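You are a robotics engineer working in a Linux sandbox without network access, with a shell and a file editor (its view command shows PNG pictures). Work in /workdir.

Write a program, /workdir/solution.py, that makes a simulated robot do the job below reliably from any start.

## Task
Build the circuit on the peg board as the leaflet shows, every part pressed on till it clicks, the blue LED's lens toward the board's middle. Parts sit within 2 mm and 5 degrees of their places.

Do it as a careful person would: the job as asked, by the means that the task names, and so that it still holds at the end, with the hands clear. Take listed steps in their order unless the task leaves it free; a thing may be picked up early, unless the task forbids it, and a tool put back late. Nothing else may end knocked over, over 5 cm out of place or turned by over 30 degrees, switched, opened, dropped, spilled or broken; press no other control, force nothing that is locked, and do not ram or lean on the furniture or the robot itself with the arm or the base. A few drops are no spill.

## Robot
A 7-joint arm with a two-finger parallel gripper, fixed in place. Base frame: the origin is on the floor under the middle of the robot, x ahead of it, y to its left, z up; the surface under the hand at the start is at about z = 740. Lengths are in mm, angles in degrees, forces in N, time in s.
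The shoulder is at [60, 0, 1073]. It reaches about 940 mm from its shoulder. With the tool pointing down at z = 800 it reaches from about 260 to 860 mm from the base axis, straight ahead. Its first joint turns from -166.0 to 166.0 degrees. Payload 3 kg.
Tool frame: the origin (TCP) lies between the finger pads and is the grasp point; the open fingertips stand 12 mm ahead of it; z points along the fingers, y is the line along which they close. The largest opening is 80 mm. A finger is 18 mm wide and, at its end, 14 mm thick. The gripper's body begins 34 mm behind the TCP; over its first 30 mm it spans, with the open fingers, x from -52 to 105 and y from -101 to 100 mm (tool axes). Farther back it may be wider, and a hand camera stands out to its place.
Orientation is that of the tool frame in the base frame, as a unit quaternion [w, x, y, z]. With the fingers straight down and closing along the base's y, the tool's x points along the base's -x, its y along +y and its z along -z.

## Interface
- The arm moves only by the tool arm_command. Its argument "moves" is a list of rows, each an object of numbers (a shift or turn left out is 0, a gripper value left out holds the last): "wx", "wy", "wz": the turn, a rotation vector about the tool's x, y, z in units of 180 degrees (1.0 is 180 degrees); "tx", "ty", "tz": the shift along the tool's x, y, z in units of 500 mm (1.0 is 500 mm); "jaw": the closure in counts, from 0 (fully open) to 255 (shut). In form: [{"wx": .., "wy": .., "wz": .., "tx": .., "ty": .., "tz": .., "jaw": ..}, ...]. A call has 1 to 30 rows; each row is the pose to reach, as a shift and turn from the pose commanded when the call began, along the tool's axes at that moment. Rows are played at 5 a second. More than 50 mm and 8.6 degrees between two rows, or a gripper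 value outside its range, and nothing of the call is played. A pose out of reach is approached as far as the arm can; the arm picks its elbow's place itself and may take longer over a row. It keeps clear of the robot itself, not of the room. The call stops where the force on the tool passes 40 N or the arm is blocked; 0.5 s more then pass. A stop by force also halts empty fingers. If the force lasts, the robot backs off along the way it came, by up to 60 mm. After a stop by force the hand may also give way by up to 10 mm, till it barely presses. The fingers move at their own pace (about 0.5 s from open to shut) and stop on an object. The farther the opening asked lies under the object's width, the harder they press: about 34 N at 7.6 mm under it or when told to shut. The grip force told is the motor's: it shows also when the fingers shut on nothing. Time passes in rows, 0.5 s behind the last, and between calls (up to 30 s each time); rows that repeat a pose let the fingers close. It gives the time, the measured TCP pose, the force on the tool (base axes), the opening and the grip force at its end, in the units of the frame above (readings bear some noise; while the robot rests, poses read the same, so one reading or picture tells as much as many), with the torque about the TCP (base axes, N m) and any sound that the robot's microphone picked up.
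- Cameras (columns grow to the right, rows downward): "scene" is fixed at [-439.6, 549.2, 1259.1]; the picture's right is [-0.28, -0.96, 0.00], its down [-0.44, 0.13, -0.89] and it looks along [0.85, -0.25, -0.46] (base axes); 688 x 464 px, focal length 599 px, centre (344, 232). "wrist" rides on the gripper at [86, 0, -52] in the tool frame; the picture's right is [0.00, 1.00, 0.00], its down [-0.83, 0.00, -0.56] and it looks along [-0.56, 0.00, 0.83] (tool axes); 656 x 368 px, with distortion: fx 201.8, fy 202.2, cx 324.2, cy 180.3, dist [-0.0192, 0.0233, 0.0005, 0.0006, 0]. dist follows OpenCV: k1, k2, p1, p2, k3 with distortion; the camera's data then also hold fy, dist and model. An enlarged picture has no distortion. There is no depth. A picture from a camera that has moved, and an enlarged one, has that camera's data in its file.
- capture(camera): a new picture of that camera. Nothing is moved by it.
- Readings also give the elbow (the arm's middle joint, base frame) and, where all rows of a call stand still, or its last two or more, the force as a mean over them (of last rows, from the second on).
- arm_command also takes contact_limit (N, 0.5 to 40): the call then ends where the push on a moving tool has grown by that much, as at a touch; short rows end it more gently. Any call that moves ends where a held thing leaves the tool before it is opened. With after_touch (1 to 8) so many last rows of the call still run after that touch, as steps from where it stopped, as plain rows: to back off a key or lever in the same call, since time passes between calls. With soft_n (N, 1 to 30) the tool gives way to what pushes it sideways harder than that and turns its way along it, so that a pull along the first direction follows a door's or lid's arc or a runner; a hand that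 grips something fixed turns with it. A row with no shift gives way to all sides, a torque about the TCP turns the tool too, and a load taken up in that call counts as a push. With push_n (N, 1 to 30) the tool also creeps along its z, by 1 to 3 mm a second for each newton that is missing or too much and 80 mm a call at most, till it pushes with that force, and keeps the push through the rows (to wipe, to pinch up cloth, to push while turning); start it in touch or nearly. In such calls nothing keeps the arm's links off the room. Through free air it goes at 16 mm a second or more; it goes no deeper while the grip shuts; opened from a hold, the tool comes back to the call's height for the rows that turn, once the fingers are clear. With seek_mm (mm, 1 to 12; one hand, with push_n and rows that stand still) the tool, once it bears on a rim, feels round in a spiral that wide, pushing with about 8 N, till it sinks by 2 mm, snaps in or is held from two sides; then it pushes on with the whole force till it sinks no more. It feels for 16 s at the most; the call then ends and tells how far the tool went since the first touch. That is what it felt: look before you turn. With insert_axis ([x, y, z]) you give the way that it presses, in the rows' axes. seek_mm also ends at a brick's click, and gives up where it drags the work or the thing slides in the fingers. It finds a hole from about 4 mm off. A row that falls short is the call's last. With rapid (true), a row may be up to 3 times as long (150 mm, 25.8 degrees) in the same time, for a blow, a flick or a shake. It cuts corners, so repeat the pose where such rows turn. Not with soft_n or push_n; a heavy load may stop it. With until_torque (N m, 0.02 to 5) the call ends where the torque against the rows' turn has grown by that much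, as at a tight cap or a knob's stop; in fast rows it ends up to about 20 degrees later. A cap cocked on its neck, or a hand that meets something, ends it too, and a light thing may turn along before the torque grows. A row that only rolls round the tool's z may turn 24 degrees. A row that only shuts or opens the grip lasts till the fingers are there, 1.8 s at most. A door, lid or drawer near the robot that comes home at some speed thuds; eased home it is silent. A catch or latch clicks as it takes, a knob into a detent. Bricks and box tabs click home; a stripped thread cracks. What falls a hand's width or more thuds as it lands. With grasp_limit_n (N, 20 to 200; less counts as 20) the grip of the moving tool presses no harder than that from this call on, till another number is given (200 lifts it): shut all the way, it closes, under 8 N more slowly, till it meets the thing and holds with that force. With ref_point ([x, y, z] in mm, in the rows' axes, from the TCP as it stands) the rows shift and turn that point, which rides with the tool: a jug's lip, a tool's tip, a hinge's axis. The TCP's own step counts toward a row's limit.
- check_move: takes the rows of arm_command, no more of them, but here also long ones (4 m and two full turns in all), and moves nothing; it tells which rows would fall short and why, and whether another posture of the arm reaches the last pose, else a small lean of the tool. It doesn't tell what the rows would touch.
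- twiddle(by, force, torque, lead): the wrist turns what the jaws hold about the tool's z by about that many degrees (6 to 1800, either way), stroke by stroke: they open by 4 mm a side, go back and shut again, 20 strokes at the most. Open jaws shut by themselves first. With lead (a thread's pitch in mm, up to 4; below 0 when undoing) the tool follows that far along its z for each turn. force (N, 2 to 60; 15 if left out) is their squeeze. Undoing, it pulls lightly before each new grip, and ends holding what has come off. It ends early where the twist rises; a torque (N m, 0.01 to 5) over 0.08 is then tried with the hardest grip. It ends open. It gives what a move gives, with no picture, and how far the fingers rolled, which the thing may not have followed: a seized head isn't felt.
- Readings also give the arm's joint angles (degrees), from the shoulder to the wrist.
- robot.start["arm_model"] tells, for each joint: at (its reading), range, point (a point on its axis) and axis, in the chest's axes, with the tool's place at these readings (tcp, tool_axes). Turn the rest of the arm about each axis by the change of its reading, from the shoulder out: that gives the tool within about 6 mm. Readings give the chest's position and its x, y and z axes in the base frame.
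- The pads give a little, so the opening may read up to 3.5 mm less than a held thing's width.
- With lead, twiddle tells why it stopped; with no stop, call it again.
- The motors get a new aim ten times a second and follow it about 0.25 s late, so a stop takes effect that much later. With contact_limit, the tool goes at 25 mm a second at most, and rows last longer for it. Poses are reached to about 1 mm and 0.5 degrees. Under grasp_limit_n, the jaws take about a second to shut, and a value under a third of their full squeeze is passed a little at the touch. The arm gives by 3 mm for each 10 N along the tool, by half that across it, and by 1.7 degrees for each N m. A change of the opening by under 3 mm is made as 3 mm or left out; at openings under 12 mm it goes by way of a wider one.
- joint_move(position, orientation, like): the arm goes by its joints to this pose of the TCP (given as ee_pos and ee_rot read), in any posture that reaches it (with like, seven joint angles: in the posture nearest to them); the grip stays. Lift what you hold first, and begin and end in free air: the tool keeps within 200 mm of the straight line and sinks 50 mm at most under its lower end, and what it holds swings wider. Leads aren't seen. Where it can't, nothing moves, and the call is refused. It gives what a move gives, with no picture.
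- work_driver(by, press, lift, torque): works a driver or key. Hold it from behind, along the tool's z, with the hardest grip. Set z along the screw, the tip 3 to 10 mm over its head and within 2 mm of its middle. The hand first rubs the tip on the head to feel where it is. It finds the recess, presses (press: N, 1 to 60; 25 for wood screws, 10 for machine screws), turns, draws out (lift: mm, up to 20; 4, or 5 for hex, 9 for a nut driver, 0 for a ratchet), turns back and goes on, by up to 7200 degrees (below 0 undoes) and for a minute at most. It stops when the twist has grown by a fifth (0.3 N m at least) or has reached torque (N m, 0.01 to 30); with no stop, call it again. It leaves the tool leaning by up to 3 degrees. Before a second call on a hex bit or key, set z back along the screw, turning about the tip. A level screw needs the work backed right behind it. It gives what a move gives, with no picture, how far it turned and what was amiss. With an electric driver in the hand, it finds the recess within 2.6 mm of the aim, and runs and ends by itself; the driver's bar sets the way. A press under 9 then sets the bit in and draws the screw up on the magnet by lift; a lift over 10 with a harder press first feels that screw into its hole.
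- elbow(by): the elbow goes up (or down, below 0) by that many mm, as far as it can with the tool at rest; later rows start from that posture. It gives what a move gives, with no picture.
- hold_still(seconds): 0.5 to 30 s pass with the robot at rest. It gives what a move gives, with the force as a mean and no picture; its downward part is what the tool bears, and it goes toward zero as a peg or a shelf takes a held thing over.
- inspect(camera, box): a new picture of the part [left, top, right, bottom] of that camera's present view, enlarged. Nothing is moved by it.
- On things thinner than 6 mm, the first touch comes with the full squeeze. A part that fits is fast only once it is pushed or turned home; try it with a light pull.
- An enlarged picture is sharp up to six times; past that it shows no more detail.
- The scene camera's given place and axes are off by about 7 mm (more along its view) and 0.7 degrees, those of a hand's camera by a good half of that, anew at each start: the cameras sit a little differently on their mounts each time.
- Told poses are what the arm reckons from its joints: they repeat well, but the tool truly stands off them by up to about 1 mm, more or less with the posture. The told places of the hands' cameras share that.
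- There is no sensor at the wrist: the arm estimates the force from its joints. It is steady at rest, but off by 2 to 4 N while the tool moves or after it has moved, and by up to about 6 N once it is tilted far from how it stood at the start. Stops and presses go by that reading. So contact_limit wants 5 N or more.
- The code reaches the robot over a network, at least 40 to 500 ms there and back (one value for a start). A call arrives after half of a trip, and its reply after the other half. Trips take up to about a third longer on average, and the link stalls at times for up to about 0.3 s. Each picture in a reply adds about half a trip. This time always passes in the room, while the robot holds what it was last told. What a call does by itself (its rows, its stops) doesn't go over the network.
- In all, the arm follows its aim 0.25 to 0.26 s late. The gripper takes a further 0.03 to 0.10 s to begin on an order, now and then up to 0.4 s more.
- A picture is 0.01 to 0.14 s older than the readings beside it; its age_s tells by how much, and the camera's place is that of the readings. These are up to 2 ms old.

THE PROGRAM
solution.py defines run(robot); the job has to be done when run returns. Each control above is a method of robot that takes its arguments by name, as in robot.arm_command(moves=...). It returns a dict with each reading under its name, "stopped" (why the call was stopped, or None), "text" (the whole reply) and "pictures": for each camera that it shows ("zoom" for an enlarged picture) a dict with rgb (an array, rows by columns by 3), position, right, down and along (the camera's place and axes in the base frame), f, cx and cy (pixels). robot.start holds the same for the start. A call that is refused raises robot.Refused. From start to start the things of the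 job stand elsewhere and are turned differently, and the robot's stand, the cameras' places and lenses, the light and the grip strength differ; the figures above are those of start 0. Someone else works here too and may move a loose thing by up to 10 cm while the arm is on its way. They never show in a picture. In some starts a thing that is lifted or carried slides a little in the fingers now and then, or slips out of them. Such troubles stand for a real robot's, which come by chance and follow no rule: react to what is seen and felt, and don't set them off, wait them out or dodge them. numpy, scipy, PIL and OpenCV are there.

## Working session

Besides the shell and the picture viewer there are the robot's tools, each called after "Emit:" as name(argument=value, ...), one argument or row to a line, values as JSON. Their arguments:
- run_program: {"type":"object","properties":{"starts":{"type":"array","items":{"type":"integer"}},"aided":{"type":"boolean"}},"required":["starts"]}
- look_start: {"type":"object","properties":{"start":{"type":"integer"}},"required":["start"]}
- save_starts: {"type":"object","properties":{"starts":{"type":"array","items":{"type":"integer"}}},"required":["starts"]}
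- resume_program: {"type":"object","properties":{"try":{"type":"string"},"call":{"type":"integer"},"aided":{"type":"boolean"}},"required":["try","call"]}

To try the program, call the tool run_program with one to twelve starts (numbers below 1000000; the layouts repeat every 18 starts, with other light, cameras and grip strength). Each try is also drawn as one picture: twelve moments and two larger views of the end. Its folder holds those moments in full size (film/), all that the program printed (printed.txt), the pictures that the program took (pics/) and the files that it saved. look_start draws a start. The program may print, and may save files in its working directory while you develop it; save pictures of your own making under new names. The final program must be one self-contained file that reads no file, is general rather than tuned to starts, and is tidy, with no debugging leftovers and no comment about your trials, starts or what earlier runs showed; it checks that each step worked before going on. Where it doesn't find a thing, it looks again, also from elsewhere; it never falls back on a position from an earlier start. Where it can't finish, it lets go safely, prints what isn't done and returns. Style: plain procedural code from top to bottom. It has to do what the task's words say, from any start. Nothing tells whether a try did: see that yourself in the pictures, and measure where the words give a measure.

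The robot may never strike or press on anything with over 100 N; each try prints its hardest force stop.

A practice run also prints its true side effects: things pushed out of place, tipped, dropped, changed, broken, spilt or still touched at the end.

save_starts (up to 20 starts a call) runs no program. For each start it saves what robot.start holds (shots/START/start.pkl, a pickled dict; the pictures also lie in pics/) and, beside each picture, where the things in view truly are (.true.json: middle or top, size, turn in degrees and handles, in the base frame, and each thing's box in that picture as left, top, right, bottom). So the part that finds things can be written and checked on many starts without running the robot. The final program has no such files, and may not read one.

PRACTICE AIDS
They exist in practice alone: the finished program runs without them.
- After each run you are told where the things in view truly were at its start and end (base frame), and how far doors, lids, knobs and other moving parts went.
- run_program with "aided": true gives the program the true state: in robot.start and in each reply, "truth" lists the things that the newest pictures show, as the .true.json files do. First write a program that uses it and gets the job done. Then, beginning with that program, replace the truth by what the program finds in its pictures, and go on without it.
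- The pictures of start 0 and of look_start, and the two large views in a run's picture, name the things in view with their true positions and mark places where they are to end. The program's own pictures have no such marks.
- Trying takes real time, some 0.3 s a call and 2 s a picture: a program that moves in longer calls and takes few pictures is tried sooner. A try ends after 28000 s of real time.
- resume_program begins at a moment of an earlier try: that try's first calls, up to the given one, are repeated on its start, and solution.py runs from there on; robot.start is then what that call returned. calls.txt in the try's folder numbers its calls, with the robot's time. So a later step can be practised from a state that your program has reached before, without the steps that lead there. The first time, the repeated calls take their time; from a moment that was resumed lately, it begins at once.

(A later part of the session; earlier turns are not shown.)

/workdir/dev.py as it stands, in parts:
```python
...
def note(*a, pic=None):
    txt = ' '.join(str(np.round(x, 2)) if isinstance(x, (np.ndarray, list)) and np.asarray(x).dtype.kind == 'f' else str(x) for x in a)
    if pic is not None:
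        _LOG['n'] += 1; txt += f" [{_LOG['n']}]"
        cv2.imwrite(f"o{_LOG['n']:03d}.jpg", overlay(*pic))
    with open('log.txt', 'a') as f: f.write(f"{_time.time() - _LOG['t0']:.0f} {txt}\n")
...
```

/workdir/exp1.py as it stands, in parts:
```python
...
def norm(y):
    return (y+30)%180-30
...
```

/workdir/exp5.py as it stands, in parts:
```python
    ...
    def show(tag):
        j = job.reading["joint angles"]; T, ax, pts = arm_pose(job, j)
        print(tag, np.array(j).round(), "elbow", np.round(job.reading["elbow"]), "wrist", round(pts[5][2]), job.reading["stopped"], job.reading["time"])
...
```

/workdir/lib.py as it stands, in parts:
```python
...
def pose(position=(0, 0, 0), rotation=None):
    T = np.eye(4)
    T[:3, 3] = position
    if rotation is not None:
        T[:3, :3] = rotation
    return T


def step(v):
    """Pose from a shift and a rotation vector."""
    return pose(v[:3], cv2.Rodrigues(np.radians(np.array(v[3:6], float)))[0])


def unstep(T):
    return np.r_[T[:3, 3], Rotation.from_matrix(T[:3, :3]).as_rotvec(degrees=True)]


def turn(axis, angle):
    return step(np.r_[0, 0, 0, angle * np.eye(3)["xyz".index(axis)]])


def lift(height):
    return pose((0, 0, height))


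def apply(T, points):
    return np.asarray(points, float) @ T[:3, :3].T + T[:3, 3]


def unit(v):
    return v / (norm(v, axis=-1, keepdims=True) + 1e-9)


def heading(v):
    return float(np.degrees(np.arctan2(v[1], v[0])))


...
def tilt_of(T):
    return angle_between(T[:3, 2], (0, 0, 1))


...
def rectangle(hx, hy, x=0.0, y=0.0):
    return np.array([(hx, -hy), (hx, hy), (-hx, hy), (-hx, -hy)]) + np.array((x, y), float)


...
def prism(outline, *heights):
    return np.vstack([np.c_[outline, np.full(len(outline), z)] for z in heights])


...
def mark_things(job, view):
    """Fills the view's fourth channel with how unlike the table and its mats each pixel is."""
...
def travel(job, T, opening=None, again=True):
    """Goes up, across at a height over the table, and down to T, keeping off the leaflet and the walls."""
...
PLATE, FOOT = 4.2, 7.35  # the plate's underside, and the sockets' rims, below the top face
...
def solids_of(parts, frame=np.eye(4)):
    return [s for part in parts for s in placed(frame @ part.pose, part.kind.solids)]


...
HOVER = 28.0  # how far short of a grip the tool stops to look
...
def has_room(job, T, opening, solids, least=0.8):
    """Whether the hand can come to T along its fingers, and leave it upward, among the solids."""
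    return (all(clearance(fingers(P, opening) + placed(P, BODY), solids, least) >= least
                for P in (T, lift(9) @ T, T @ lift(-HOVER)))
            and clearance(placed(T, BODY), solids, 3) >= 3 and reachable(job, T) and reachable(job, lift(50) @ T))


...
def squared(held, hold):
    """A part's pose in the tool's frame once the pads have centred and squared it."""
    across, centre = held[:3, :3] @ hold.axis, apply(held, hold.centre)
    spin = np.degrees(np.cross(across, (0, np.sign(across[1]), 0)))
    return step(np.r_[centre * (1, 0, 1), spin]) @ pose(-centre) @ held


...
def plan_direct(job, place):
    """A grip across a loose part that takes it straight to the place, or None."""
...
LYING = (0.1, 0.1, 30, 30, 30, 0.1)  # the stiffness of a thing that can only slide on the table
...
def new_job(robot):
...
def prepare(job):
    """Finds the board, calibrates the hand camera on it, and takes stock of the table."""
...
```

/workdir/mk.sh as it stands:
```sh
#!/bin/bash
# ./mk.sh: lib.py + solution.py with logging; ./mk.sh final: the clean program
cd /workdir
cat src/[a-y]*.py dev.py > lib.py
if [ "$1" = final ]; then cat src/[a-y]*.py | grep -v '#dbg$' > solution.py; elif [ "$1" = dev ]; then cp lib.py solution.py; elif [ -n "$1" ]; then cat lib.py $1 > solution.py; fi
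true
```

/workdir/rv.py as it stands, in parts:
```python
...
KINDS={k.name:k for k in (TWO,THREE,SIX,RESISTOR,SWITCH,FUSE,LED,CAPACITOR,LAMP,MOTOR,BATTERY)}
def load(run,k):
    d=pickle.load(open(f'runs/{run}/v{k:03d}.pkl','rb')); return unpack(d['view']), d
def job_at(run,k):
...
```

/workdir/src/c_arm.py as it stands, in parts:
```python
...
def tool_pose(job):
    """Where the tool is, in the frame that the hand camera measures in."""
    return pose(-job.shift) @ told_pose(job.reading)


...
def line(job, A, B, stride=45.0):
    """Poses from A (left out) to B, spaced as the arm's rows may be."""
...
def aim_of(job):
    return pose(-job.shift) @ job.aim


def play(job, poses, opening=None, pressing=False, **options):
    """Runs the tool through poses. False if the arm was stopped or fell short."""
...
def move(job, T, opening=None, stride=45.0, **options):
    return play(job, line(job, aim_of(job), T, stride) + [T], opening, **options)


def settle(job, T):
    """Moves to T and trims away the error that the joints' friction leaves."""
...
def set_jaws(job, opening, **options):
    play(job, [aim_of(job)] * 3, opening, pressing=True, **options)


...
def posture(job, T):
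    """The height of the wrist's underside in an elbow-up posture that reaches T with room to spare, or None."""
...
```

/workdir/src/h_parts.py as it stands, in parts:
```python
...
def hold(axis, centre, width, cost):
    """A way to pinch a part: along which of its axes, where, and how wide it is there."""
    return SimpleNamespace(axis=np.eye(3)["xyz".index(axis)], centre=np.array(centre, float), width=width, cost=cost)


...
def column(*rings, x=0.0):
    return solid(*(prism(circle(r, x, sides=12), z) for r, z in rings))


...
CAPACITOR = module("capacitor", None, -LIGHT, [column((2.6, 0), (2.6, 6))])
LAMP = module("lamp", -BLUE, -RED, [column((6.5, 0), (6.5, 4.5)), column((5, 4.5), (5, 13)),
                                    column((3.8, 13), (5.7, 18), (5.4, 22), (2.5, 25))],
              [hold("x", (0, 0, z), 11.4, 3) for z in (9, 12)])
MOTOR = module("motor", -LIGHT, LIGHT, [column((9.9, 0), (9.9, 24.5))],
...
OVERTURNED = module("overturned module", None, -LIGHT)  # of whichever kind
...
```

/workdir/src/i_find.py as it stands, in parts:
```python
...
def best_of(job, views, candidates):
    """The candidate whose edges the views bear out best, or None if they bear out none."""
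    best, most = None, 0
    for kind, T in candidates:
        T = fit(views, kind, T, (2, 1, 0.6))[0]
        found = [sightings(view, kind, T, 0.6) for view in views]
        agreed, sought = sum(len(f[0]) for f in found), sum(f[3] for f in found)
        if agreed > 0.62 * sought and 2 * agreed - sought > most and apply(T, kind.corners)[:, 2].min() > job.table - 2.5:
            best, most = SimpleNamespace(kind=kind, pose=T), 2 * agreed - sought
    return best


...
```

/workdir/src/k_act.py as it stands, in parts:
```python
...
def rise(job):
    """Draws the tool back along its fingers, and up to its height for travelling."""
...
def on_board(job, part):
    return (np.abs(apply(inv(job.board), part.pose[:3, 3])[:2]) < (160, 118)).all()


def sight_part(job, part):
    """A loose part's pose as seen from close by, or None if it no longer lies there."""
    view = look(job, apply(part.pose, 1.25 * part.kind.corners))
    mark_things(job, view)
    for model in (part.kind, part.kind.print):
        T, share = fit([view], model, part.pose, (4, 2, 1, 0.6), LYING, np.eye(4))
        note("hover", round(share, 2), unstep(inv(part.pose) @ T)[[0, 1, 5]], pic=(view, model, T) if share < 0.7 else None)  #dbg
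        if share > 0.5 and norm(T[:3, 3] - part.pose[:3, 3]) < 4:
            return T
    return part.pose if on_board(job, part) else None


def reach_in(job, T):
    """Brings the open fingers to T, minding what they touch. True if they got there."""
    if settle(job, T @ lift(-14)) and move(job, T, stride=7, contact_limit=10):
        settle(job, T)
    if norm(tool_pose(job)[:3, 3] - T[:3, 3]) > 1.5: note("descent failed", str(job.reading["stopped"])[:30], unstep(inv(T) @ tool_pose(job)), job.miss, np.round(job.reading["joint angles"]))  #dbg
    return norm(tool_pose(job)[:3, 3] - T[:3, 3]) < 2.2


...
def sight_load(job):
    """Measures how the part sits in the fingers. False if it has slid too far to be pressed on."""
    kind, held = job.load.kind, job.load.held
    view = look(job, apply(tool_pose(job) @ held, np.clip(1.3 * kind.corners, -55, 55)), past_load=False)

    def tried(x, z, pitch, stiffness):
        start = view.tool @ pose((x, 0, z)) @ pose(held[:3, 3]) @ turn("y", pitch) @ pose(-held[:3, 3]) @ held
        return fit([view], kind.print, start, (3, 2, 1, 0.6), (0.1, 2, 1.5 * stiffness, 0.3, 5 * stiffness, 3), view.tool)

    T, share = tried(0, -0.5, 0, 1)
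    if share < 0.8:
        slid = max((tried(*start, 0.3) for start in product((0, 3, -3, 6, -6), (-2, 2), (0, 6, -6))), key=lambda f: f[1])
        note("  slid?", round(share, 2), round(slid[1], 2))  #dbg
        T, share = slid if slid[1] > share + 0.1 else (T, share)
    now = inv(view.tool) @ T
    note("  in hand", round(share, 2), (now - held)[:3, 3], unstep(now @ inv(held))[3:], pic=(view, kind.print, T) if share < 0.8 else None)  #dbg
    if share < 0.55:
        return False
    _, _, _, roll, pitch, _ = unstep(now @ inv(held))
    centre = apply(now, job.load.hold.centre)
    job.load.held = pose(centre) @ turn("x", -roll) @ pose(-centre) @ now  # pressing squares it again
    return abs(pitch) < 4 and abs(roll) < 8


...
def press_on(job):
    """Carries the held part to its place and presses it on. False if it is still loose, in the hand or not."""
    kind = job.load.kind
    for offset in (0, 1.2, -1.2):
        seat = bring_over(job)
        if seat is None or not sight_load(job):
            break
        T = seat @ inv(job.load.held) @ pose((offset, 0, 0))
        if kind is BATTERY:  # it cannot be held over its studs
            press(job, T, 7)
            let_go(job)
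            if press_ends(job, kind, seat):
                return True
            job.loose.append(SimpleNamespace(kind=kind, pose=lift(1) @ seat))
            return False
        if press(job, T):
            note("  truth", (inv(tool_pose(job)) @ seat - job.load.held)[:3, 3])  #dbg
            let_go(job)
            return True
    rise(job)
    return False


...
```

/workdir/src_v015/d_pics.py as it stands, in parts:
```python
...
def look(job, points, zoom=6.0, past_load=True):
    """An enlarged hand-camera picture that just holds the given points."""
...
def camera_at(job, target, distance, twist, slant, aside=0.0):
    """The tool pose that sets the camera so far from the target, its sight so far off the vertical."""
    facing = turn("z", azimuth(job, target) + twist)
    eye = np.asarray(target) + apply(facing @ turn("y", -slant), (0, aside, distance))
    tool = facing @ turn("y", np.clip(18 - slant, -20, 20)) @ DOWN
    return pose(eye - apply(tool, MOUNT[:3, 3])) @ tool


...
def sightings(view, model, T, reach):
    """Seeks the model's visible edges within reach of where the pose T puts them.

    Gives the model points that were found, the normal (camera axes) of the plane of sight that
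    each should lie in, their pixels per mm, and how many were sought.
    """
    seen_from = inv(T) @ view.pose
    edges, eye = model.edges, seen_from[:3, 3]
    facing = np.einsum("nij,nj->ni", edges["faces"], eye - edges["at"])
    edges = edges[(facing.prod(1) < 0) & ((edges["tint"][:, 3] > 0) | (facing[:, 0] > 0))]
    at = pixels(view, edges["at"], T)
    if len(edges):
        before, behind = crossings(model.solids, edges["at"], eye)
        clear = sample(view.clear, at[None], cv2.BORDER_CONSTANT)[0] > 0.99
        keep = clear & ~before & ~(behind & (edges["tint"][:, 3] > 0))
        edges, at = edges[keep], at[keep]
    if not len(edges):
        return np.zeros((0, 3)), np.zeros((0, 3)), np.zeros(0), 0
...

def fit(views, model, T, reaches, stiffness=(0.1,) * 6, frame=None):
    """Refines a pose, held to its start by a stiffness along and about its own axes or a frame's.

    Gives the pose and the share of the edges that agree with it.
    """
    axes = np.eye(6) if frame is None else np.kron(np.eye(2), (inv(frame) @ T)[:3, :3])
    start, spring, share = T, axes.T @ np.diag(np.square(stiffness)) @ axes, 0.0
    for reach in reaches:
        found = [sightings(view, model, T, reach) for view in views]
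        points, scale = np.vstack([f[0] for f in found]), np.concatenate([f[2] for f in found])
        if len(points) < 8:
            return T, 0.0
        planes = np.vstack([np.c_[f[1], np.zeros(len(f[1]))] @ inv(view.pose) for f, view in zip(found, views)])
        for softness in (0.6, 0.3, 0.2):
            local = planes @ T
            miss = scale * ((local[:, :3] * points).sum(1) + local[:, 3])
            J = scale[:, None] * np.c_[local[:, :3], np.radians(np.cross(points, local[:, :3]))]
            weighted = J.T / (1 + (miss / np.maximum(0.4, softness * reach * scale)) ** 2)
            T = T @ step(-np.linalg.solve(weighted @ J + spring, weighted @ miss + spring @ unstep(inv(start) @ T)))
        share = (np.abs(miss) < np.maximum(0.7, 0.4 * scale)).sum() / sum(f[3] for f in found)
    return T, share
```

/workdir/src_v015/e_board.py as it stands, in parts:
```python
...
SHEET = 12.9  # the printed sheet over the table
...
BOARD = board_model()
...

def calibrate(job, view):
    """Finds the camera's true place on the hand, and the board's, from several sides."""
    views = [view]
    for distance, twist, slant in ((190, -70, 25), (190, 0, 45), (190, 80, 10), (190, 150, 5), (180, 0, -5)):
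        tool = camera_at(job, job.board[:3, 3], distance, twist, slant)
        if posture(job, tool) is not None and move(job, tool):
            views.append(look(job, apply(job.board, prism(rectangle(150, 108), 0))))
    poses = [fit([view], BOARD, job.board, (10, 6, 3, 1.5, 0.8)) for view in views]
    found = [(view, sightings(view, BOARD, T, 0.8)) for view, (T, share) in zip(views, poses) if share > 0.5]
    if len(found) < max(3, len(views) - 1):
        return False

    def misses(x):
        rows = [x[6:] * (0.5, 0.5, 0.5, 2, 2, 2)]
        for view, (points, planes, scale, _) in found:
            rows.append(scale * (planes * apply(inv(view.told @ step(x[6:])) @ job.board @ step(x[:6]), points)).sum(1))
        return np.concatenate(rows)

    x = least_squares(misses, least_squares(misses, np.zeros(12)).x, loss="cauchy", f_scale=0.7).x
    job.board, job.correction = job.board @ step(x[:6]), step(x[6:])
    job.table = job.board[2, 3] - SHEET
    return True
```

```bash
cd /workdir && python - <<'E'
import re
p='src/e_board.py'; s=open(p).read()
a=s.index('def calibrate(job, view):')
s=s[:a]+'''def reconcile(job, found):
    """Sets the board's pose and the camera's place on the hand so that the sightings of all views agree."""
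    def misses(x):
        rows = [x[6:] * (0.5, 0.5, 0.5, 2, 2, 2)]
        for view, (points, planes, scale, _) in found:
            rows.append(scale * (planes * apply(inv(view.told @ step(x[6:])) @ job.board @ step(x[:6]), points)).sum(1))
        return np.concatenate(rows)

    x = least_squares(misses, least_squares(misses, np.zeros(12)).x, loss="cauchy", f_scale=0.7).x
    job.board, job.correction = job.board @ step(x[:6]), step(x[6:])
    job.table = job.board[2, 3] - SHEET


def calibrate(job, view):
    """Finds the camera's true place on the hand, and the board's, from several sides."""
    found, missed = [(view, sightings(view, BOARD, job.board, 0.8))], 0
    for distance, twist, slant in ((190, -70, 25), (190, 0, 45), (190, 80, 10), (190, 150, 5), (180, 0, -5)):
        tool = camera_at(job, job.board[:3, 3], distance, twist, slant)
        if posture(job, tool) is not None and move(job, tool):
            view = look(job, apply(job.board, prism(rectangle(150, 108), 0)))
            T, share = max((fit([view], BOARD, job.board, (*wide, 10, 6, 3, 1.5, 0.8)) for wide in ((), (20, 14))), key=lambda f: f[1])
            note("calibrate", round(share, 2), unstep(inv(job.board) @ T), unstep(job.correction))  #dbg
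            missed += share < 0.6
            if share >= 0.6:
                found.append((view, sightings(view, BOARD, T, 0.8)))
                reconcile(job, found)
    return len(found) > 2 and missed < 2
'''
open(p,'w').write(s)
p='src/h_parts.py'; s=open(p).read()
s=s.replace('''[column((6.5, 0), (6.5, 4.5)), column((5, 4.5), (5, 13)),
                                    column((3.8, 13), (5.7, 18), (5.4, 22), (2.5, 25))],
              [hold("x", (0, 0, z), 11.4, 3) for z in (9, 12)])''','''[column((7.4, 0), (7.4, 4.4)), column((5.5, 4.4), (5.5, 12.5)),
                                    column((4.3, 12.5), (6, 17.5), (5.5, 21.5), (2.5, 24.5))],
              [hold("x", (0, 0, z), 11.8, 3) for z in (9, 12)])''')
open(p,'w').write(s)
p='src/d_pics.py'; s=open(p).read()
s=s.replace('''    facing = np.einsum("nij,nj->ni", edges["faces"], eye - edges["at"])
    edges = edges[(facing.prod(1) < 0) & ((edges["tint"][:, 3] > 0) | (facing[:, 0] > 0))]''','''    facing = np.einsum("nij,nj->ni", edges["faces"], unit(eye - edges["at"]))
    edges = edges[(facing.prod(1) < 0) & ((edges["tint"][:, 3] > 0) | (facing[:, 0] > 0.15))]''')
open(p,'w').write(s)
E
./mk.sh
cat > t28.py <<'E'
# hover views: share for the true pose and for displaced starts
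from rv import *
import re
KINDS['overturned module']=OVERTURNED
for run in sys.argv[1:]:
    n=len(glob.glob(f'runs/{run}/v*.pkl')); prev=None
    for k in range(2,n+1):
        d=pickle.load(open(f'runs/{run}/v{k:03d}.pkl','rb')); L=d['state']['loose']
        if prev is not None and len(L)==len(prev)-1 and d['view']['tool'][2,3]<815:
            gone=[p for p in prev if not any(np.allclose(p[1],q[1]) for q in L)]
            if len(gone)==1:
                job,v=job_at(run,k); mark_things(job,v); kind,P=KINDS[gone[0][0]],gone[0][1]
                out=[]
                for model in (kind,kind.contour,kind.print):
                    T,share=fit([v],model,P,(4,2,1,0.6),LYING,np.eye(4))
                    f=sightings(v,model,T,1.0); out.append((round(share,2),round(len(f[0])/max(f[3],1),2)))
                worst=0;worst2=0
                for dx,dy,a in ((8,0,0),(0,8,0),(-14,0,0),(0,-7,5),(28,0,0),(10,10,30)):
                    Q=pose(P[:3,3]+apply(turn('z',heading(P[:3,0])),(dx,dy,0)))@turn('z',a)@pose(rotation=P[:3,:3])
                    T,share=fit([v],kind,Q,(4,2,1,0.6),LYING,np.eye(4))
                    f=sightings(v,kind,T,1.0)
                    if norm(T[:3,3]-P[:3,3])>3 and norm(T[:3,3]-Q[:3,3])<4: worst=max(worst,share); worst2=max(worst2,len(f[0])/max(f[3],1))
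                if out[0][0]<.85 or worst>.5: print(run[4:],k,kind.name,round(tilt_of(P)),out,'false',round(worst,2),round(worst2,2))
        prev=L
E
python t28.py 021_start21 021_start25 021_start29 020_start19 020_start26 | sed 's/np.float64//g'
```

```text
start21 33 battery 0 [((0.6), 0.6), ((0.41), 0.43), ((0.98), 0.98)] false 0.32 0.37
start21 39 two-stud link 1 [((0.9), 0.95), ((0.76), 0.89), ((1.0), 1.0)] false 0.52 0.64
start21 51 six-stud link 0 [((0.95), 0.97), ((0.87), 0.9), ((0.99), 1.0)] false 0.8 0.83
start21 57 six-stud link 1 [((0.87), 0.87), ((0.64), 0.67), ((1.0), 1.0)] false 0.75 0.75
start21 63 three-stud link 1 [((0.94), 0.97), ((0.88), 0.93), ((0.99), 1.0)] false 0.66 0.69
start21 69 three-stud link 1 [((0.88), 0.93), ((0.62), 0.84), ((1.0), 1.0)] false 0.67 0.73
start21 75 three-stud link 1 [((0.87), 0.93), ((0.59), 0.84), ((1.0), 1.0)] false 0.68 0.73
start21 81 two-stud link 1 [((0.84), 0.89), ((0.63), 0.71), ((1.0), 1.0)] false 0.55 0.61
start21 87 switch 0 [((0.99), 1.0), ((1.0), 1.0), ((0.98), 1.0)] false 0.54 0.61
start21 93 fuse 4 [((0.99), 1.0), ((1.0), 1.0), ((0.99), 1.0)] false 0.53 0.58
start21 99 resistor 12 [((0.94), 1.0), ((0.98), 1.0), ((0.95), 1.0)] false 0.56 0.64
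start21 105 LED 0 [((0.99), 1.0), ((1.0), 1.0), ((0.98), 1.0)] false 0.55 0.61
start21 117 resistor 11 [((0.67), 0.95), ((0.89), 0.94), ((0.7), 0.94)] false 0.51 0.63
start21 126 lamp 106 [((0.82), 0.93), ((0.82), 0.93), (0.0, 0.0)] false 0.48 0.51
start21 138 two-stud link 9 [((0.7), 0.92), ((0.66), 0.76), ((0.84), 1.0)] false 0.5 0.57
start21 147 lamp 101 [((0.46), 0.73), ((0.46), 0.73), (0.0, 0.0)] false 0.17 0.27
start25 35 battery 1 [((0.62), 0.87), ((0.7), 0.86), ((0.88), 0.98)] false 0.38 0.47
start25 47 two-stud link 2 [((0.95), 0.99), ((0.95), 0.97), ((0.98), 1.0)] false 0.53 0.68
start25 53 six-stud link 1 [((0.87), 0.88), ((0.66), 0.69), ((0.99), 1.0)] false 0.76 0.76
start25 59 six-stud link 1 [((0.87), 0.88), ((0.68), 0.68), ((0.99), 1.0)] false 0.76 0.76
start25 65 three-stud link 1 [((1.0), 1.0), ((1.0), 1.0), ((1.0), 1.0)] false 0.69 0.7
start25 74 three-stud link 6 [((1.0), 1.0), ((1.0), 1.0), ((1.0), 1.0)] false 0.62 0.7
start25 80 three-stud link 0 [((0.98), 0.99), ((0.96), 0.98), ((0.99), 1.0)] false 0.68 0.69
start25 104 switch 5 [((0.99), 1.0), ((1.0), 1.0), ((0.99), 1.0)] false 0.54 0.58
start25 110 fuse 6 [((1.0), 1.0), ((1.0), 1.0), ((1.0), 1.0)] false 0.51 0.55
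start25 116 resistor 0 [((0.99), 1.0), ((1.0), 1.0), ((0.98), 1.0)] false 0.54 0.64
start25 122 resistor 0 [((0.98), 1.0), ((1.0), 1.0), ((0.97), 1.0)] false 0.56 0.62
start25 128 resistor 4 [((1.0), 1.0), ((1.0), 1.0), ((0.99), 1.0)] false 0.52 0.58
start25 134 LED 1 [((1.0), 1.0), ((1.0), 1.0), ((0.99), 1.0)] false 0.54 0.6
start25 146 lamp 116 [((0.97), 1.0), ((0.97), 1.0), (0.0, 0.0)] false 0.54 0.58
start25 161 lamp 105 [((0.72), 0.72), (0.0, 0.0), ((0.99), 1.0)] false 0.28 0.39
start25 170 motor 90 [((0.7), 0.77), ((0.52), 0.66), ((0.82), 0.86)] false 0.32 0.44
start25 185 capacitor 4 [((1.0), 1.0), ((1.0), 1.0), (0.0, 0.12)] false 0.52 0.53
start29 35 two-stud link 1 [((0.97), 0.98), ((0.92), 0.95), ((1.0), 1.0)] false 0.55 0.68
start29 41 two-stud link 3 [((0.86), 0.93), ((0.68), 0.82), ((0.98), 1.0)] false 0.56 0.62
start29 47 six-stud link 1 [((0.87), 0.87), ((0.64), 0.67), ((0.99), 1.0)] false 0.76 0.77
start29 53 six-stud link 0 [((0.89), 0.89), ((0.71), 0.72), ((0.99), 1.0)] false 0.77 0.78
start29 59 three-stud link 1 [((0.97), 1.0), ((0.95), 1.0), ((1.0), 1.0)] false 0.73 0.73
start29 65 three-stud link 1 [((0.95), 0.99), ((0.91), 0.96), ((0.98), 1.0)] false 0.7 0.73
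start29 71 three-stud link 1 [((0.99), 1.0), ((1.0), 1.0), ((0.99), 1.0)] false 0.72 0.73
start29 77 battery 1 [((0.74), 0.89), ((0.78), 0.86), ((0.95), 1.0)] false 0.42 0.54
start29 95 two-stud link 2 [((0.98), 1.0), ((0.95), 1.0), ((0.98), 1.0)] false 0.56 0.67
start29 101 two-stud link 2 [((0.83), 0.92), ((0.68), 0.82), ((0.94), 1.0)] false 0.56 0.64
start29 107 switch 0 [((0.99), 1.0), ((1.0), 1.0), ((0.99), 1.0)] false 0.54 0.57
start29 113 fuse 0 [((0.99), 1.0), ((1.0), 1.0), ((0.99), 1.0)] false 0.51 0.6
start29 119 resistor 0 [((0.99), 1.0), ((1.0), 1.0), ((0.98), 1.0)] false 0.55 0.63
start29 125 resistor 0 [((0.99), 1.0), ((1.0), 1.0), ((0.99), 1.0)] false 0.54 0.63
start29 140 lamp 106 [((0.82), 0.89), ((0.55), 0.64), ((0.97), 1.0)] false 0.33 0.46
start29 149 resistor 6 [((0.99), 1.0), ((1.0), 1.0), ((0.99), 1.0)] false 0.54 0.61
start29 158 motor 93 [((0.8), 0.93), ((0.8), 0.93), (0.0, 0.0)] false 0.39 0.43
start29 175 capacitor 0 [((1.0), 1.0), ((1.0), 1.0), ((0.83), 0.83)] false 0.53 0.57
start29 181 capacitor 0 [((1.0), 1.0), ((1.0), 1.0), ((0.92), 0.92)] false 0.55 0.55
start19 35 battery 1 [((0.66), 0.78), ((0.66), 0.76), ((0.98), 0.98)] false 0.47 0.61
start19 41 two-stud link 1 [((0.89), 0.92), ((0.71), 0.82), ((1.0), 1.0)] false 0.55 0.6
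start19 47 two-stud link 2 [((0.61), 0.82), ((0.76), 0.84), ((0.46), 0.94)] false 0.47 0.61
start19 59 six-stud link 1 [((0.93), 0.95), ((0.81), 0.88), ((1.0), 1.0)] false 0.8 0.81
start19 65 six-stud link 2 [((0.96), 0.97), ((0.9), 0.93), ((1.0), 1.0)] false 0.81 0.83
start19 71 three-stud link 1 [((0.93), 0.93), ((0.79), 0.86), ((1.0), 1.0)] false 0.73 0.73
start19 77 three-stud link 1 [((0.88), 0.9), ((0.71), 0.77), ((1.0), 1.0)] false 0.69 0.72
start19 83 three-stud link 1 [((0.9), 0.92), ((0.77), 0.8), ((0.99), 1.0)] false 0.7 0.73
start19 89 two-stud link 1 [((0.85), 0.9), ((0.66), 0.76), ((1.0), 1.0)] false 0.52 0.62
start19 95 switch 9 [((1.0), 1.0), ((1.0), 1.0), ((1.0), 1.0)] false 0.55 0.63
start19 101 fuse 6 [((1.0), 1.0), ((0.98), 1.0), ((1.0), 1.0)] false 0.53 0.61
start19 107 resistor 0 [((0.99), 1.0), ((1.0), 1.0), ((0.99), 1.0)] false 0.57 0.7
start19 113 resistor 0 [((0.98), 1.0), ((1.0), 1.0), ((0.97), 1.0)] false 0.56 0.64
start19 119 resistor 4 [((0.98), 1.0), ((1.0), 1.0), ((0.97), 1.0)] false 0.56 0.63
start19 125 LED 0 [((0.98), 1.0), ((1.0), 1.0), ((0.98), 1.0)] false 0.57 0.67
start19 131 lamp 107 [((0.53), 0.78), ((0.53), 0.78), (0.0, 0.0)] false 0.23 0.33
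start19 140 motor 103 [((0.82), 0.89), ((0.69), 0.74), ((0.94), 0.97)] false 0.41 0.58
start19 161 capacitor 1 [((1.0), 1.0), ((1.0), 1.0), ((1.0), 1.0)] false 0.51 0.52
start19 167 capacitor 13 [((0.73), 0.74), ((0.77), 0.78), ((0.54), 0.54)] false 0.45 0.49
start26 33 two-stud link 1 [((1.0), 1.0), ((1.0), 1.0), ((1.0), 1.0)] false 0.52 0.64
start26 39 two-stud link 2 [((0.8), 0.86), ((0.63), 0.68), ((0.94), 1.0)] false 0.56 0.6
start26 45 six-stud link 0 [((0.95), 0.96), ((0.87), 0.89), ((1.0), 1.0)] false 0.8 0.8
start26 51 six-stud link 1 [((0.96), 0.98), ((0.9), 0.95), ((1.0), 1.0)] false 0.79 0.84
start26 57 three-stud link 2 [(0.0, 0.0), (0.0, 0.0), (0.0, 0.0)] false 0 0
start26 71 three-stud link 1 [((0.95), 0.98), ((0.91), 0.95), ((0.99), 1.0)] false 0.68 0.71
start26 77 three-stud link 2 [((0.94), 0.98), ((0.91), 0.93), ((0.98), 1.0)] false 0.67 0.72
start26 83 battery 2 [((0.65), 0.73), ((0.6), 0.7), ((0.77), 0.95)] false 0.33 0.47
start26 100 two-stud link 2 [((0.92), 0.95), ((0.84), 0.89), ((1.0), 1.0)] false 0.56 0.69
start26 115 switch 0 [((0.97), 1.0), ((1.0), 1.0), ((0.96), 1.0)] false 0.56 0.64
start26 121 resistor 0 [((0.99), 1.0), ((1.0), 1.0), ((0.99), 1.0)] false 0.55 0.67
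start26 127 resistor 0 [((0.99), 1.0), ((1.0), 1.0), ((0.98), 1.0)] false 0.55 0.63
start26 133 resistor 5 [((1.0), 1.0), ((1.0), 1.0), ((1.0), 1.0)] false 0.52 0.6
start26 139 LED 0 [((0.99), 1.0), ((1.0), 1.0), ((0.99), 1.0)] false 0.59 0.65
start26 145 lamp 0 [((0.99), 0.99), ((1.0), 1.0), ((0.99), 0.99)] false 0.63 0.69
start26 151 motor 92 [((0.65), 0.67), (0.0, 0.0), ((0.94), 0.97)] false 0.28 0.41
start26 175 capacitor 1 [((1.0), 1.0), ((1.0), 1.0), ((0.67), 0.67)] false 0.53 0.59
```

```bash
cd /workdir && python - <<'E'
p='src/d_pics.py'; s=open(p).read()
s=s.replace('''def fit(views, model, T, reaches''','''def agreement(views, model, T, reach):
    """How many of the model's edge samples the views show within reach, and how many they ought to show."""
    found = [sightings(view, model, T, reach) for view in views]
    return sum(len(f[0]) for f in found), sum(f[3] for f in found)


def fit(views, model, T, reaches''')
open(p,'w').write(s)
p='src/i_find.py'; s=open(p).read()
s=s.replace('''        found = [sightings(view, kind, T, 0.6) for view in views]
        agreed, sought = sum(len(f[0]) for f in found), sum(f[3] for f in found)
''','''        agreed, sought = agreement(views, kind, T, 0.6)
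''')
open(p,'w').write(s)
p='src/k_act.py'; s=open(p).read()
s=s.replace('''        T, share = fit([view], model, part.pose, (4, 2, 1, 0.6), LYING, np.eye(4))
''','''        T = fit([view], model, part.pose, (4, 2, 1, 0.6), LYING, np.eye(4))[0]
        agreed, sought = agreement([view], model, T, 1)
        share = agreed / max(sought, 1)  #dbg
''').replace('''        if share > 0.5 and norm(T[:3, 3] - part.pose[:3, 3]) < 4:
            return T
    return part.pose if on_board(job, part) else None''','''        if agreed > 0.55 * sought and norm(T[:3, 3] - part.pose[:3, 3]) < 4:
            return T
    return part.pose if on_board(job, part) or job.doubt > 2 else None''')
open(p,'w').write(s)
E
cat > exp13.py <<'E'

def trial(job, grip, off, mode, dz=0):
    part = grip.part
    rel = inv(part.pose) @ grip.tool
    travel(job, grip.tool @ lift(-HOVER), grip.opening) if norm(aim_of(job)[:3,3]-grip.tool[:3,3]) > 40 else move(job, grip.tool @ lift(-HOVER), grip.opening)
    T = sight_part(job, part)
    if T is None: return False
    part.pose = T; grip.tool = T @ rel
    goal = grip.tool @ pose((0, off, dz))
    reach_in(job, goal)
    at = tool_pose(job); raw = inv(at) @ T
    job.load, grip.held = grip, squared(raw, grip.hold)
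    if mode == 'fast': set_jaws(job, 0, grasp_limit_n=200)
    else: set_jaws(job, 0, grasp_limit_n=60)
    if mode == 'double':
        set_jaws(job, grip.hold.width + 3.5); set_jaws(job, 0)
    if mode == 'drop':
        play(job, [lift(1.2) @ aim_of(job)] * 3); set_jaws(job, grip.hold.width + 3.5); settle(job, goal); set_jaws(job, 0)
    def measure():
        held = grip.held
        view = look(job, apply(tool_pose(job) @ held, np.clip(1.3 * grip.kind.corners, -55, 55)), past_load=False)
        P, share = fit([view], grip.kind.print, view.tool @ held, (3, 2, 1, 0.6), (0.1, 2, 1.5, 0.3, 5, 3), view.tool)
        now = inv(view.tool) @ P
        return np.r_[share, (now - held)[:3, 3], unstep(now @ inv(held))[3]]
    a = measure()
    play(job, line(job, aim_of(job), lift(12) @ goal, 6) + [lift(12) @ goal])
    b = measure()
    note('TRIAL', grip.kind.name[:8], mode, 'dz', dz, 'y', round(apply(raw, grip.hold.centre)[1], 2), 'z', round(raw[2, 3], 2), job.reading['opening'], a, b)
    move(job, goal, stride=4, contact_limit=8)
    set_jaws(job, grip.opening); job.load = None
    return True

def run(robot):
    job = new_job(robot)
    prepare(job)
    for name in ('two-stud link P2-Q2', 'resistor P5-R5'):
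        grip = plan_direct(job, [p for p in job.todo if p.name == name][0])
        for mode, dz in (('slow', 0), ('double', 0), ('drop', 0), ('fast', 0), ('slow', 1.3)):
            for off in (0.8, -0.8, 0):
                if not trial(job, grip, off, mode, dz): note('lost'); break
        rise(job)
E
./mk.sh exp13.py
```

```text
(no output)
```

Emit:
run_program(
  starts=[25,28],
)

```text
start 25: the program ran to its end; ended at 645 s after 550 calls; force stops 0; side effects: none; picture: runs/022_start25/film.png
truly, at the start (base frame, mm): peg board middle [501.0, 446.0, 750.0], turned -46.0 degrees; battery block middle [279.0, 755.0, 757.0], turned -132.0 degrees; six-stud link middle [270.0, 659.0, 751.0], turned -41.0 degrees; six-stud link middle [241.0, 628.0, 751.0], turned -43.0 degrees; three-stud link middle [216.0, 601.0, 751.0], turned -29.0 degrees; three-stud link middle [254.0, 457.0, 748.0], turned 139.0 degrees; three-stud link middle [144.0, 600.0, 751.0], turned -44.0 degrees; two-stud link middle [255.0, 531.0, 751.0], turned -65.0 degrees; two-stud link middle [169.0, 542.0, 751.0], turned -140.0 degrees; two-stud link middle [326.0, 552.0, 749.0], turned -172.0 degrees; two-stud link middle [360.0, 674.0, 751.0], turned -39.0 degrees; slide switch module middle [745.0, 150.0, 749.0], turned -71.0 degrees; fuse module middle [569.0, 134.0, 749.0], turned -98.0 degrees; resistor module middle [529.0, 184.0, 749.0], turned 56.0 degrees; resistor module middle [672.0, 136.0, 751.0], turned -41.0 degrees; resistor module middle [671.0, 288.0, 751.0], turned -42.0 degrees
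truly, at the end (base frame, mm): peg board middle [501.0, 446.0, 750.0], turned -46.0 degrees; battery block middle [279.0, 755.0, 757.0], turned -132.0 degrees; six-stud link middle [270.0, 659.0, 751.0], turned -41.0 degrees; six-stud link middle [241.0, 628.0, 751.0], turned -43.0 degrees; three-stud link middle [216.0, 601.0, 751.0], turned -29.0 degrees; three-stud link middle [254.0, 457.0, 748.0], turned 139.0 degrees; three-stud link middle [144.0, 600.0, 751.0], turned -44.0 degrees; two-stud link middle [255.0, 531.0, 751.0], turned -65.0 degrees; two-stud link middle [174.0, 533.0, 751.0], turned -142.0 degrees; two-stud link middle [326.0, 552.0, 749.0], turned -172.0 degrees; two-stud link middle [360.0, 674.0, 751.0], turned -39.0 degrees; slide switch module middle [745.0, 150.0, 749.0], turned -71.0 degrees; fuse module middle [569.0, 134.0, 749.0], turned -98.0 degrees; resistor module middle [529.0, 184.0, 749.0], turned 56.0 degrees; resistor module middle [669.0, 131.0, 751.0], turned -40.0 degrees; resistor module middle [671.0, 288.0, 751.0], turned -42.0 degrees

start 28: the program ran to its end; ended at 511 s after 472 calls; force stops 0; side effects: none; picture: runs/022_start28/film.png
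truly, at the start (base frame, mm): peg board middle [412.0, 384.0, 750.0], turned -46.0 degrees; battery block middle [317.0, 608.0, 757.0], turned 20.0 degrees; six-stud link middle [233.0, 712.0, 751.0], turned 110.0 degrees; six-stud link middle [173.0, 562.0, 751.0], turned -45.0 degrees; three-stud link middle [172.0, 677.0, 751.0], turned 136.0 degrees; three-stud link middle [223.0, 459.0, 751.0], turned 50.0 degrees; three-stud link middle [76.0, 538.0, 751.0], turned -46.0 degrees; two-stud link middle [122.0, 478.0, 751.0], turned 130.0 degrees; two-stud link middle [24.0, 528.0, 751.0], turned -97.0 degrees; two-stud link middle [117.0, 436.0, 751.0], turned -49.0 degrees; two-stud link middle [165.0, 398.0, 749.0], turned -59.0 degrees; slide switch module middle [628.0, 123.0, 751.0], turned -44.0 degrees; fuse module middle [559.0, 2.0, 749.0], turned -4.0 degrees; resistor module middle [468.0, 122.0, 751.0], turned -72.0 degrees; resistor module middle [615.0, 54.0, 749.0], turned 141.0 degrees; resistor module middle [588.0, 237.0, 751.0], turned -42.0 degrees
truly, at the end (base frame, mm): peg board middle [412.0, 384.0, 750.0], turned -46.0 degrees; battery block middle [317.0, 608.0, 757.0], turned 20.0 degrees; six-stud link middle [233.0, 712.0, 751.0], turned 110.0 degrees; six-stud link middle [173.0, 562.0, 751.0], turned -45.0 degrees; three-stud link middle [172.0, 677.0, 751.0], turned 136.0 degrees; three-stud link middle [223.0, 459.0, 751.0], turned 50.0 degrees; three-stud link middle [76.0, 538.0, 751.0], turned -46.0 degrees; two-stud link middle [122.0, 478.0, 751.0], turned 130.0 degrees; two-stud link middle [23.0, 524.0, 753.0], turned -97.0 degrees; two-stud link middle [117.0, 436.0, 751.0], turned -49.0 degrees; two-stud link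 middle [165.0, 398.0, 749.0], turned -59.0 degrees; slide switch module middle [630.0, 124.0, 751.0], turned -44.0 degrees; fuse module middle [562.0, 2.0, 749.0], turned -4.0 degrees; resistor module middle [468.0, 114.0, 751.0], turned -74.0 degrees; resistor module middle [617.0, 55.0, 749.0], turned 141.0 degrees; resistor module middle [591.0, 237.0, 751.0], turned -42.0 degrees
```

```bash
cd /workdir; for s in 25 28; do grep -E "calib|stock|TRIAL|lost|STOP" runs/022_start$s/log.txt | sed 's/  */ /g' | cut -c1-200; done
```

```text
16 calibrate 0.98 [ 1.99 1.01 0.21 -0.38 -0.09 -0.05] [0. 0. 0. 0. 0. 0.]
21 calibrate 0.95 [ 0.02 -0.65 -0.04 0.01 -0.04 -0.04] [-2.58 -0.29 -0.31 0.19 0.09 0.21]
25 calibrate 1.0 [-0.45 -0.21 0.01 0.01 0.01 0. ] [-2.73 -1.15 1. 0.2 0.04 0.32]
30 calibrate 0.98 [ 0.4 0.05 -0.06 -0.07 0.01 -0.02] [-3.07 -1.67 1.14 0.17 0.16 0.2 ]
37 calibrate 0.98 [-0.14 0.1 -0.48 0.03 0.13 0.02] [-3.03 -1.62 1.19 0.17 0.1 0.27]
153 stock 20 of 20 clutter 2 grounds 3 lacking {'motor': 1}
175 TRIAL two-stud slow dz 0 y -1.02 z 6.97 12.5 [ 0.52 1.4 -0.09 -2.22 -5.18] [ 0.46 1.58 -0.1 -2.29 -5.98]
195 TRIAL two-stud slow dz 0 y 0.57 z 6.73 12.2 [ 0.95 0.08 -0.59 -1.71 -4.51] [ 0.95 0.09 -0.58 -1.72 -4.8 ]
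216 TRIAL two-stud slow dz 0 y -0.69 z 7.01 12.2 [ 1. 1.54 -0.37 -2.04 -0.04] [ 1. 1.51 -0.36 -2.01 0.09]
241 TRIAL two-stud double dz 0 y -1.48 z 6.63 12.2 [ 0.95 -0.86 -0.11 -0.58 1.34] [ 0.95 -0.82 -0.11 -0.62 1.01]
267 TRIAL two-stud double dz 0 y 0.77 z 6.63 12.2 [ 0.96 -1.97 -0.27 -0.75 0.22] [ 0.96 -2.04 -0.26 -0.71 0.18]
288 TRIAL two-stud double dz 0 y -0.24 z 6.72 12.2 [ 0.96 0.58 -0.3 -0.14 -0.41] [ 0.96 0.56 -0.31 -0.13 -0.33]
316 TRIAL two-stud drop dz 0 y -0.67 z 6.5 12.2 [ 0.96 1.04 -0.37 -0.08 -0.2 ] [ 0.96 1.02 -0.33 -0.07 -0.01]
347 TRIAL two-stud drop dz 0 y 1.5 z 7.06 12.2 [ 0.98 1.03 -0.26 -1.49 1.41] [ 1. 0.99 -0.25 -1.45 1.52]
377 TRIAL two-stud drop dz 0 y -0.08 z 6.39 12.2 [ 1. 1.61 -0.34 -1.44 -0.23] [ 1. 1.56 -0.33 -1.39 0.12]
403 TRIAL two-stud fast dz 0 y 0.24 z 6.78 12.2 [ 1. 1.18 -0.33 -1.48 -0.03] [ 1. 1.17 -0.33 -1.48 -0.32]
421 TRIAL two-stud fast dz 0 y 1.07 z 7.34 12.0 [ 0.98 -0.07 -0.31 -1.78 -0.43] [ 0.98 -0.08 -0.31 -1.77 -0.55]
440 TRIAL two-stud fast dz 0 y 0.26 z 7.16 12.2 [ 1. 1.56 -0.45 -1.94 -2.21] [ 1. 1.53 -0.44 -1.93 -2.18]
460 TRIAL two-stud slow dz 1.3 y -0.69 z 5.77 12.5 [ 0.98 0.22 -0.25 -1.35 1.55] [ 0.96 0.16 -0.25 -1.32 1.3 ]
482 TRIAL two-stud slow dz 1.3 y 0.44 z 5.73 12.5 [ 0.98 0.23 -0.32 -1.37 -0.79] [ 1. 0.2 -0.32 -1.35 -0.38]
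502 TRIAL two-stud slow dz 1.3 y 0.43 z 5.1 12.5 [ 0.96 0.18 -0.3 -1.18 0.37] [ 0.96 0.2 -0.3 -1.19 0.42]
529 TRIAL resistor slow dz 0 y -0.88 z 6.53 21.4 [ 0.96 0.47 -0.58 -1.4 -6.97] [ 0.96 0.47 -0.58 -1.4 -7. ]
547 TRIAL resistor slow dz 0 y 0.76 z 7.36 21.4 [ 0.95 0.65 -0.01 -1.33 6.74] [ 0.96 0.64 -0.01 -1.33 6.73]
565 TRIAL resistor slow dz 0 y -0.13 z 6.65 21.4 [ 0.94 0.18 -0.11 -0.7 3.5 ] [ 0.95 0.17 -0.11 -0.7 3.51]
586 TRIAL resistor double dz 0 y -1.02 z 6.72 21.4 [ 0.95 0.31 -0.07 -1.31 4.5 ] [ 0.96 0.32 -0.07 -1.31 4.5 ]
602 TRIAL resistor double dz 0 y 1.09 z 7.11 21.4 [ 0.96 0.35 -0.59 -1.31 -7.73] [ 0.96 0.35 -0.59 -1.31 -7.71]
624 TRIAL resistor double dz 0 y -0.13 z 7.31 21.4 [ 0.96 -0.2 -0.1 -1.27 3.87] [ 0.96 -0.21 -0.1 -1.27 3.83]
648 TRIAL resistor drop dz 0 y -0.63 z 6.33 21.4 [ 0.93 -0. -0.1 -0.37 3.93] [ 0.94 -0.01 -0.1 -0.38 3.92]
675 TRIAL resistor drop dz 0 y 0.1 z 6.3 21.4 [ 0.95 0.31 -0.48 0.07 -4.31] [ 0.96 0.32 -0.48 0.06 -4.29]
700 TRIAL resistor drop dz 0 y 0.09 z 6.69 21.4 [ 0.96 -0.09 -0.5 -0.96 -4.41] [ 0.95 -0.09 -0.5 -0.97 -4.4 ]
721 TRIAL resistor fast dz 0 y -0.78 z 6.58 21.3 [ 0.94 0.04 -0.3 -0.63 -0.12] [ 0.94 0.04 -0.3 -0.63 -0.14]
736 TRIAL resistor fast dz 0 y 0.73 z 7.33 21.4 [ 0.95 -0.17 0.03 -2.19 7.53] [ 0.95 -0.17 0.03 -2.19 7.51]
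755 TRIAL resistor fast dz 0 y -0.21 z 7.13 21.4 [ 0.96 0.16 -0.14 -0.32 3.76] [ 0.97 0.16 -0.14 -0.32 3.8 ]
773 TRIAL resistor slow dz 1.3 y -0.59 z 5.73 21.8 [ 0.95 0.07 -0.41 -0.98 -4.02] [ 0.96 0.07 -0.41 -0.98 -4.04]
789 TRIAL resistor slow dz 1.3 y 1.05 z 5.27 21.4 [ 0.95 0.31 0.05 -1.89 10.42] [ 0.94 0.3 0.05 -1.89 10.39]
806 TRIAL resistor slow dz 1.3 y 0.02 z 5.57 21.4 [ 0.95 0.37 -0.11 -0.22 3.52] [ 0.94 0.38 -0.11 -0.23 3.54]
16 calibrate 0.98 [-9.27 0.27 -0.63 -0.15 0.59 -0.06] [0. 0. 0. 0. 0. 0.]
21 calibrate 0.95 [ 0.24 -1.13 -0.54 0.04 -0.03 -0.01] [ 3.33 5.8 0.33 -0.39 0.4 0.04]
25 calibrate 0.99 [-0.27 0.02 0.39 0.07 0.02 0.02] [ 3.33 4.18 2.93 -0.36 0.3 0.06]
30 calibrate 0.98 [ 0.27 -0.14 -0.14 -0.02 0.05 -0. ] [ 3.22 3.55 3.27 -0.43 0.32 0.11]
38 calibrate 0.98 [-0.06 0.21 -0.03 0.01 0.02 0.01] [ 3.19 3.38 3.41 -0.44 0.28 0.22]
156 stock 20 of 20 clutter 0 grounds 3 lacking {}
179 TRIAL two-stud slow dz 0 y -0.81 z 7.16 12.0 [ 0.93 0.43 0.04 -1.14 1.56] [ 0.93 0.49 0.05 -1.22 0.8 ]
193 TRIAL two-stud slow dz 0 y 1.05 z 6.44 12.1 [ 0.98 0.3 -0.24 -1.67 -2.59] [ 0.98 0.42 -0.23 -1.8 -2.6 ]
213 TRIAL two-stud slow dz 0 y -0.65 z 7.03 12.1 [ 0.94 -0.52 0.2 -1.34 4.35] [ 0.96 -0.15 0.15 -1.56 2.95]
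234 TRIAL two-stud double dz 0 y -1.09 z 7.13 12.0 [ 0.94 0.36 0.03 -0.11 0.92] [ 0.96 0.34 0.04 -0.11 0.1 ]
255 TRIAL two-stud double dz 0 y 0.68 z 6.53 12.0 [ 0.96 0.09 -0.01 -0.13 0.01] [ 0.96 0.46 -0.03 -0.41 0.63]
279 TRIAL two-stud double dz 0 y 1.01 z 7.06 12.0 [ 0.94 -0.28 0.01 0.38 0.15] [ 0.94 -0.25 0.01 0.36 0.12]
313 TRIAL two-stud drop dz 0 y -0.98 z 6.57 3.3 [ 0. -0. -0. -0. 0.] [0. 0. 0. 0. 0.]
319 lost
321 lost
323 lost
348 TRIAL resistor slow dz 0 y -0.32 z 6.96 21.2 [ 0.99 0.72 -0.04 -0.53 0.13] [ 0.97 0.73 -0.04 -0.53 0.11]
369 TRIAL resistor slow dz 0 y 0.31 z 6.94 21.3 [ 0.96 -0.07 0.18 -1.09 4.82] [ 0.95 -0.06 0.18 -1.09 4.74]
395 TRIAL resistor slow dz 0 y -0.3 z 6.64 21.2 [ 0.99 0.11 -0.04 -0.25 -0.07] [ 0.99 0.12 -0.04 -0.25 -0.13]
422 TRIAL resistor double dz 0 y -0.84 z 6.61 21.3 [ 0.97 0.02 0.23 -1.57 6.71] [ 0.96 0.02 0.23 -1.56 6.69]
448 TRIAL resistor double dz 0 y 1.02 z 6.6 21.3 [ 0.97 0.2 -0.27 -1.58 -4.52] [ 0.97 0.2 -0.27 -1.57 -4.49]
477 TRIAL resistor double dz 0 y 0.07 z 6.85 21.2 [ 0.97 0.15 -0.03 -0.54 0.3 ] [ 0.97 0.17 -0.03 -0.55 0.25]
508 TRIAL resistor drop dz 0 y -0.67 z 6.72 21.3 [ 0.97 0.01 0.18 -0.94 4.81] [ 0.95 0. 0.18 -0.93 4.72]
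536 TRIAL resistor drop dz 0 y 0.11 z 6.63 21.3 [ 0.95 -0.25 0.15 -0.74 3.94] [ 0.96 -0.25 0.15 -0.73 3.89]
564 TRIAL resistor drop dz 0 y -0.08 z 7.19 21.3 [ 0.97 0.36 0.16 -1.87 4.11] [ 0.97 0.36 0.16 -1.87 4.03]
582 TRIAL resistor fast dz 0 y -0.39 z 7.09 21.3 [ 0.98 0.13 -0.24 -0.97 -3.98] [ 0.97 0.13 -0.24 -0.97 -3.97]
600 TRIAL resistor fast dz 0 y 0.65 z 6.94 21.3 [ 0.97 -0.12 0.26 -1.77 7.27] [ 0.96 -0.1 0.26 -1.77 7.19]
620 TRIAL resistor fast dz 0 y 0.09 z 6.72 21.3 [ 0.96 0.04 0.14 -0.81 3.84] [ 0.96 0.05 0.14 -0.81 3.75]
638 TRIAL resistor slow dz 1.3 y -0.55 z 5.4 21.4 [ 0.98 0.21 -0.18 -1.14 -4.24] [ 0.97 0.2 -0.18 -1.13 -4.23]
660 TRIAL resistor slow dz 1.3 y 1.03 z 5.59 21.3 [ 0.96 0.1 0.31 -1.43 7.69] [ 0.95 0.1 0.31 -1.43 7.66]
679 TRIAL resistor slow dz 1.3 y -0.53 z 5.6 21.4 [ 0.96 0.48 0.17 -1.46 5.9 ] [ 0.95 0.48 0.17 -1.46 5.82]
```

```bash
cd /workdir && python - <<'E'
p='src/k_act.py'; s=open(p).read()
s=s.replace('''    _, _, _, roll, pitch, _ = unstep(now @ inv(held))
    centre = apply(now, job.load.hold.centre)
    job.load.held = pose(centre) @ turn("x", -roll) @ pose(-centre) @ now  # pressing squares it again
    return abs(pitch) < 4 and abs(roll) < 8
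''','''    across, sockets = now[:3, :3] @ job.load.hold.axis, apply(now, (0, 0, -PLATE))
    roll, pitch = np.degrees(np.arctan(across[2] / across[1])), unstep(now @ inv(held))[4]
    job.load.held = pose(sockets) @ turn("x", -np.clip(roll, -3, 3)) @ pose(-sockets) @ now  # the studs forgive that much
    return abs(pitch) < 4 and abs(roll) < 11
''')
s=s.replace('''        T = seat @ inv(job.load.held) @ pose((offset, 0, 0))
''','''        T = seat @ inv(job.load.held) @ pose((offset, 0, 0))
        if not has_room(job, T, job.load.hold.width + 5, solids_of(job.done, job.board) + job.tall, 0):
            note("no room as held")  #dbg
            break
''')
open(p,'w').write(s)
E
./mk.sh dev
```

```text
(no output)
```

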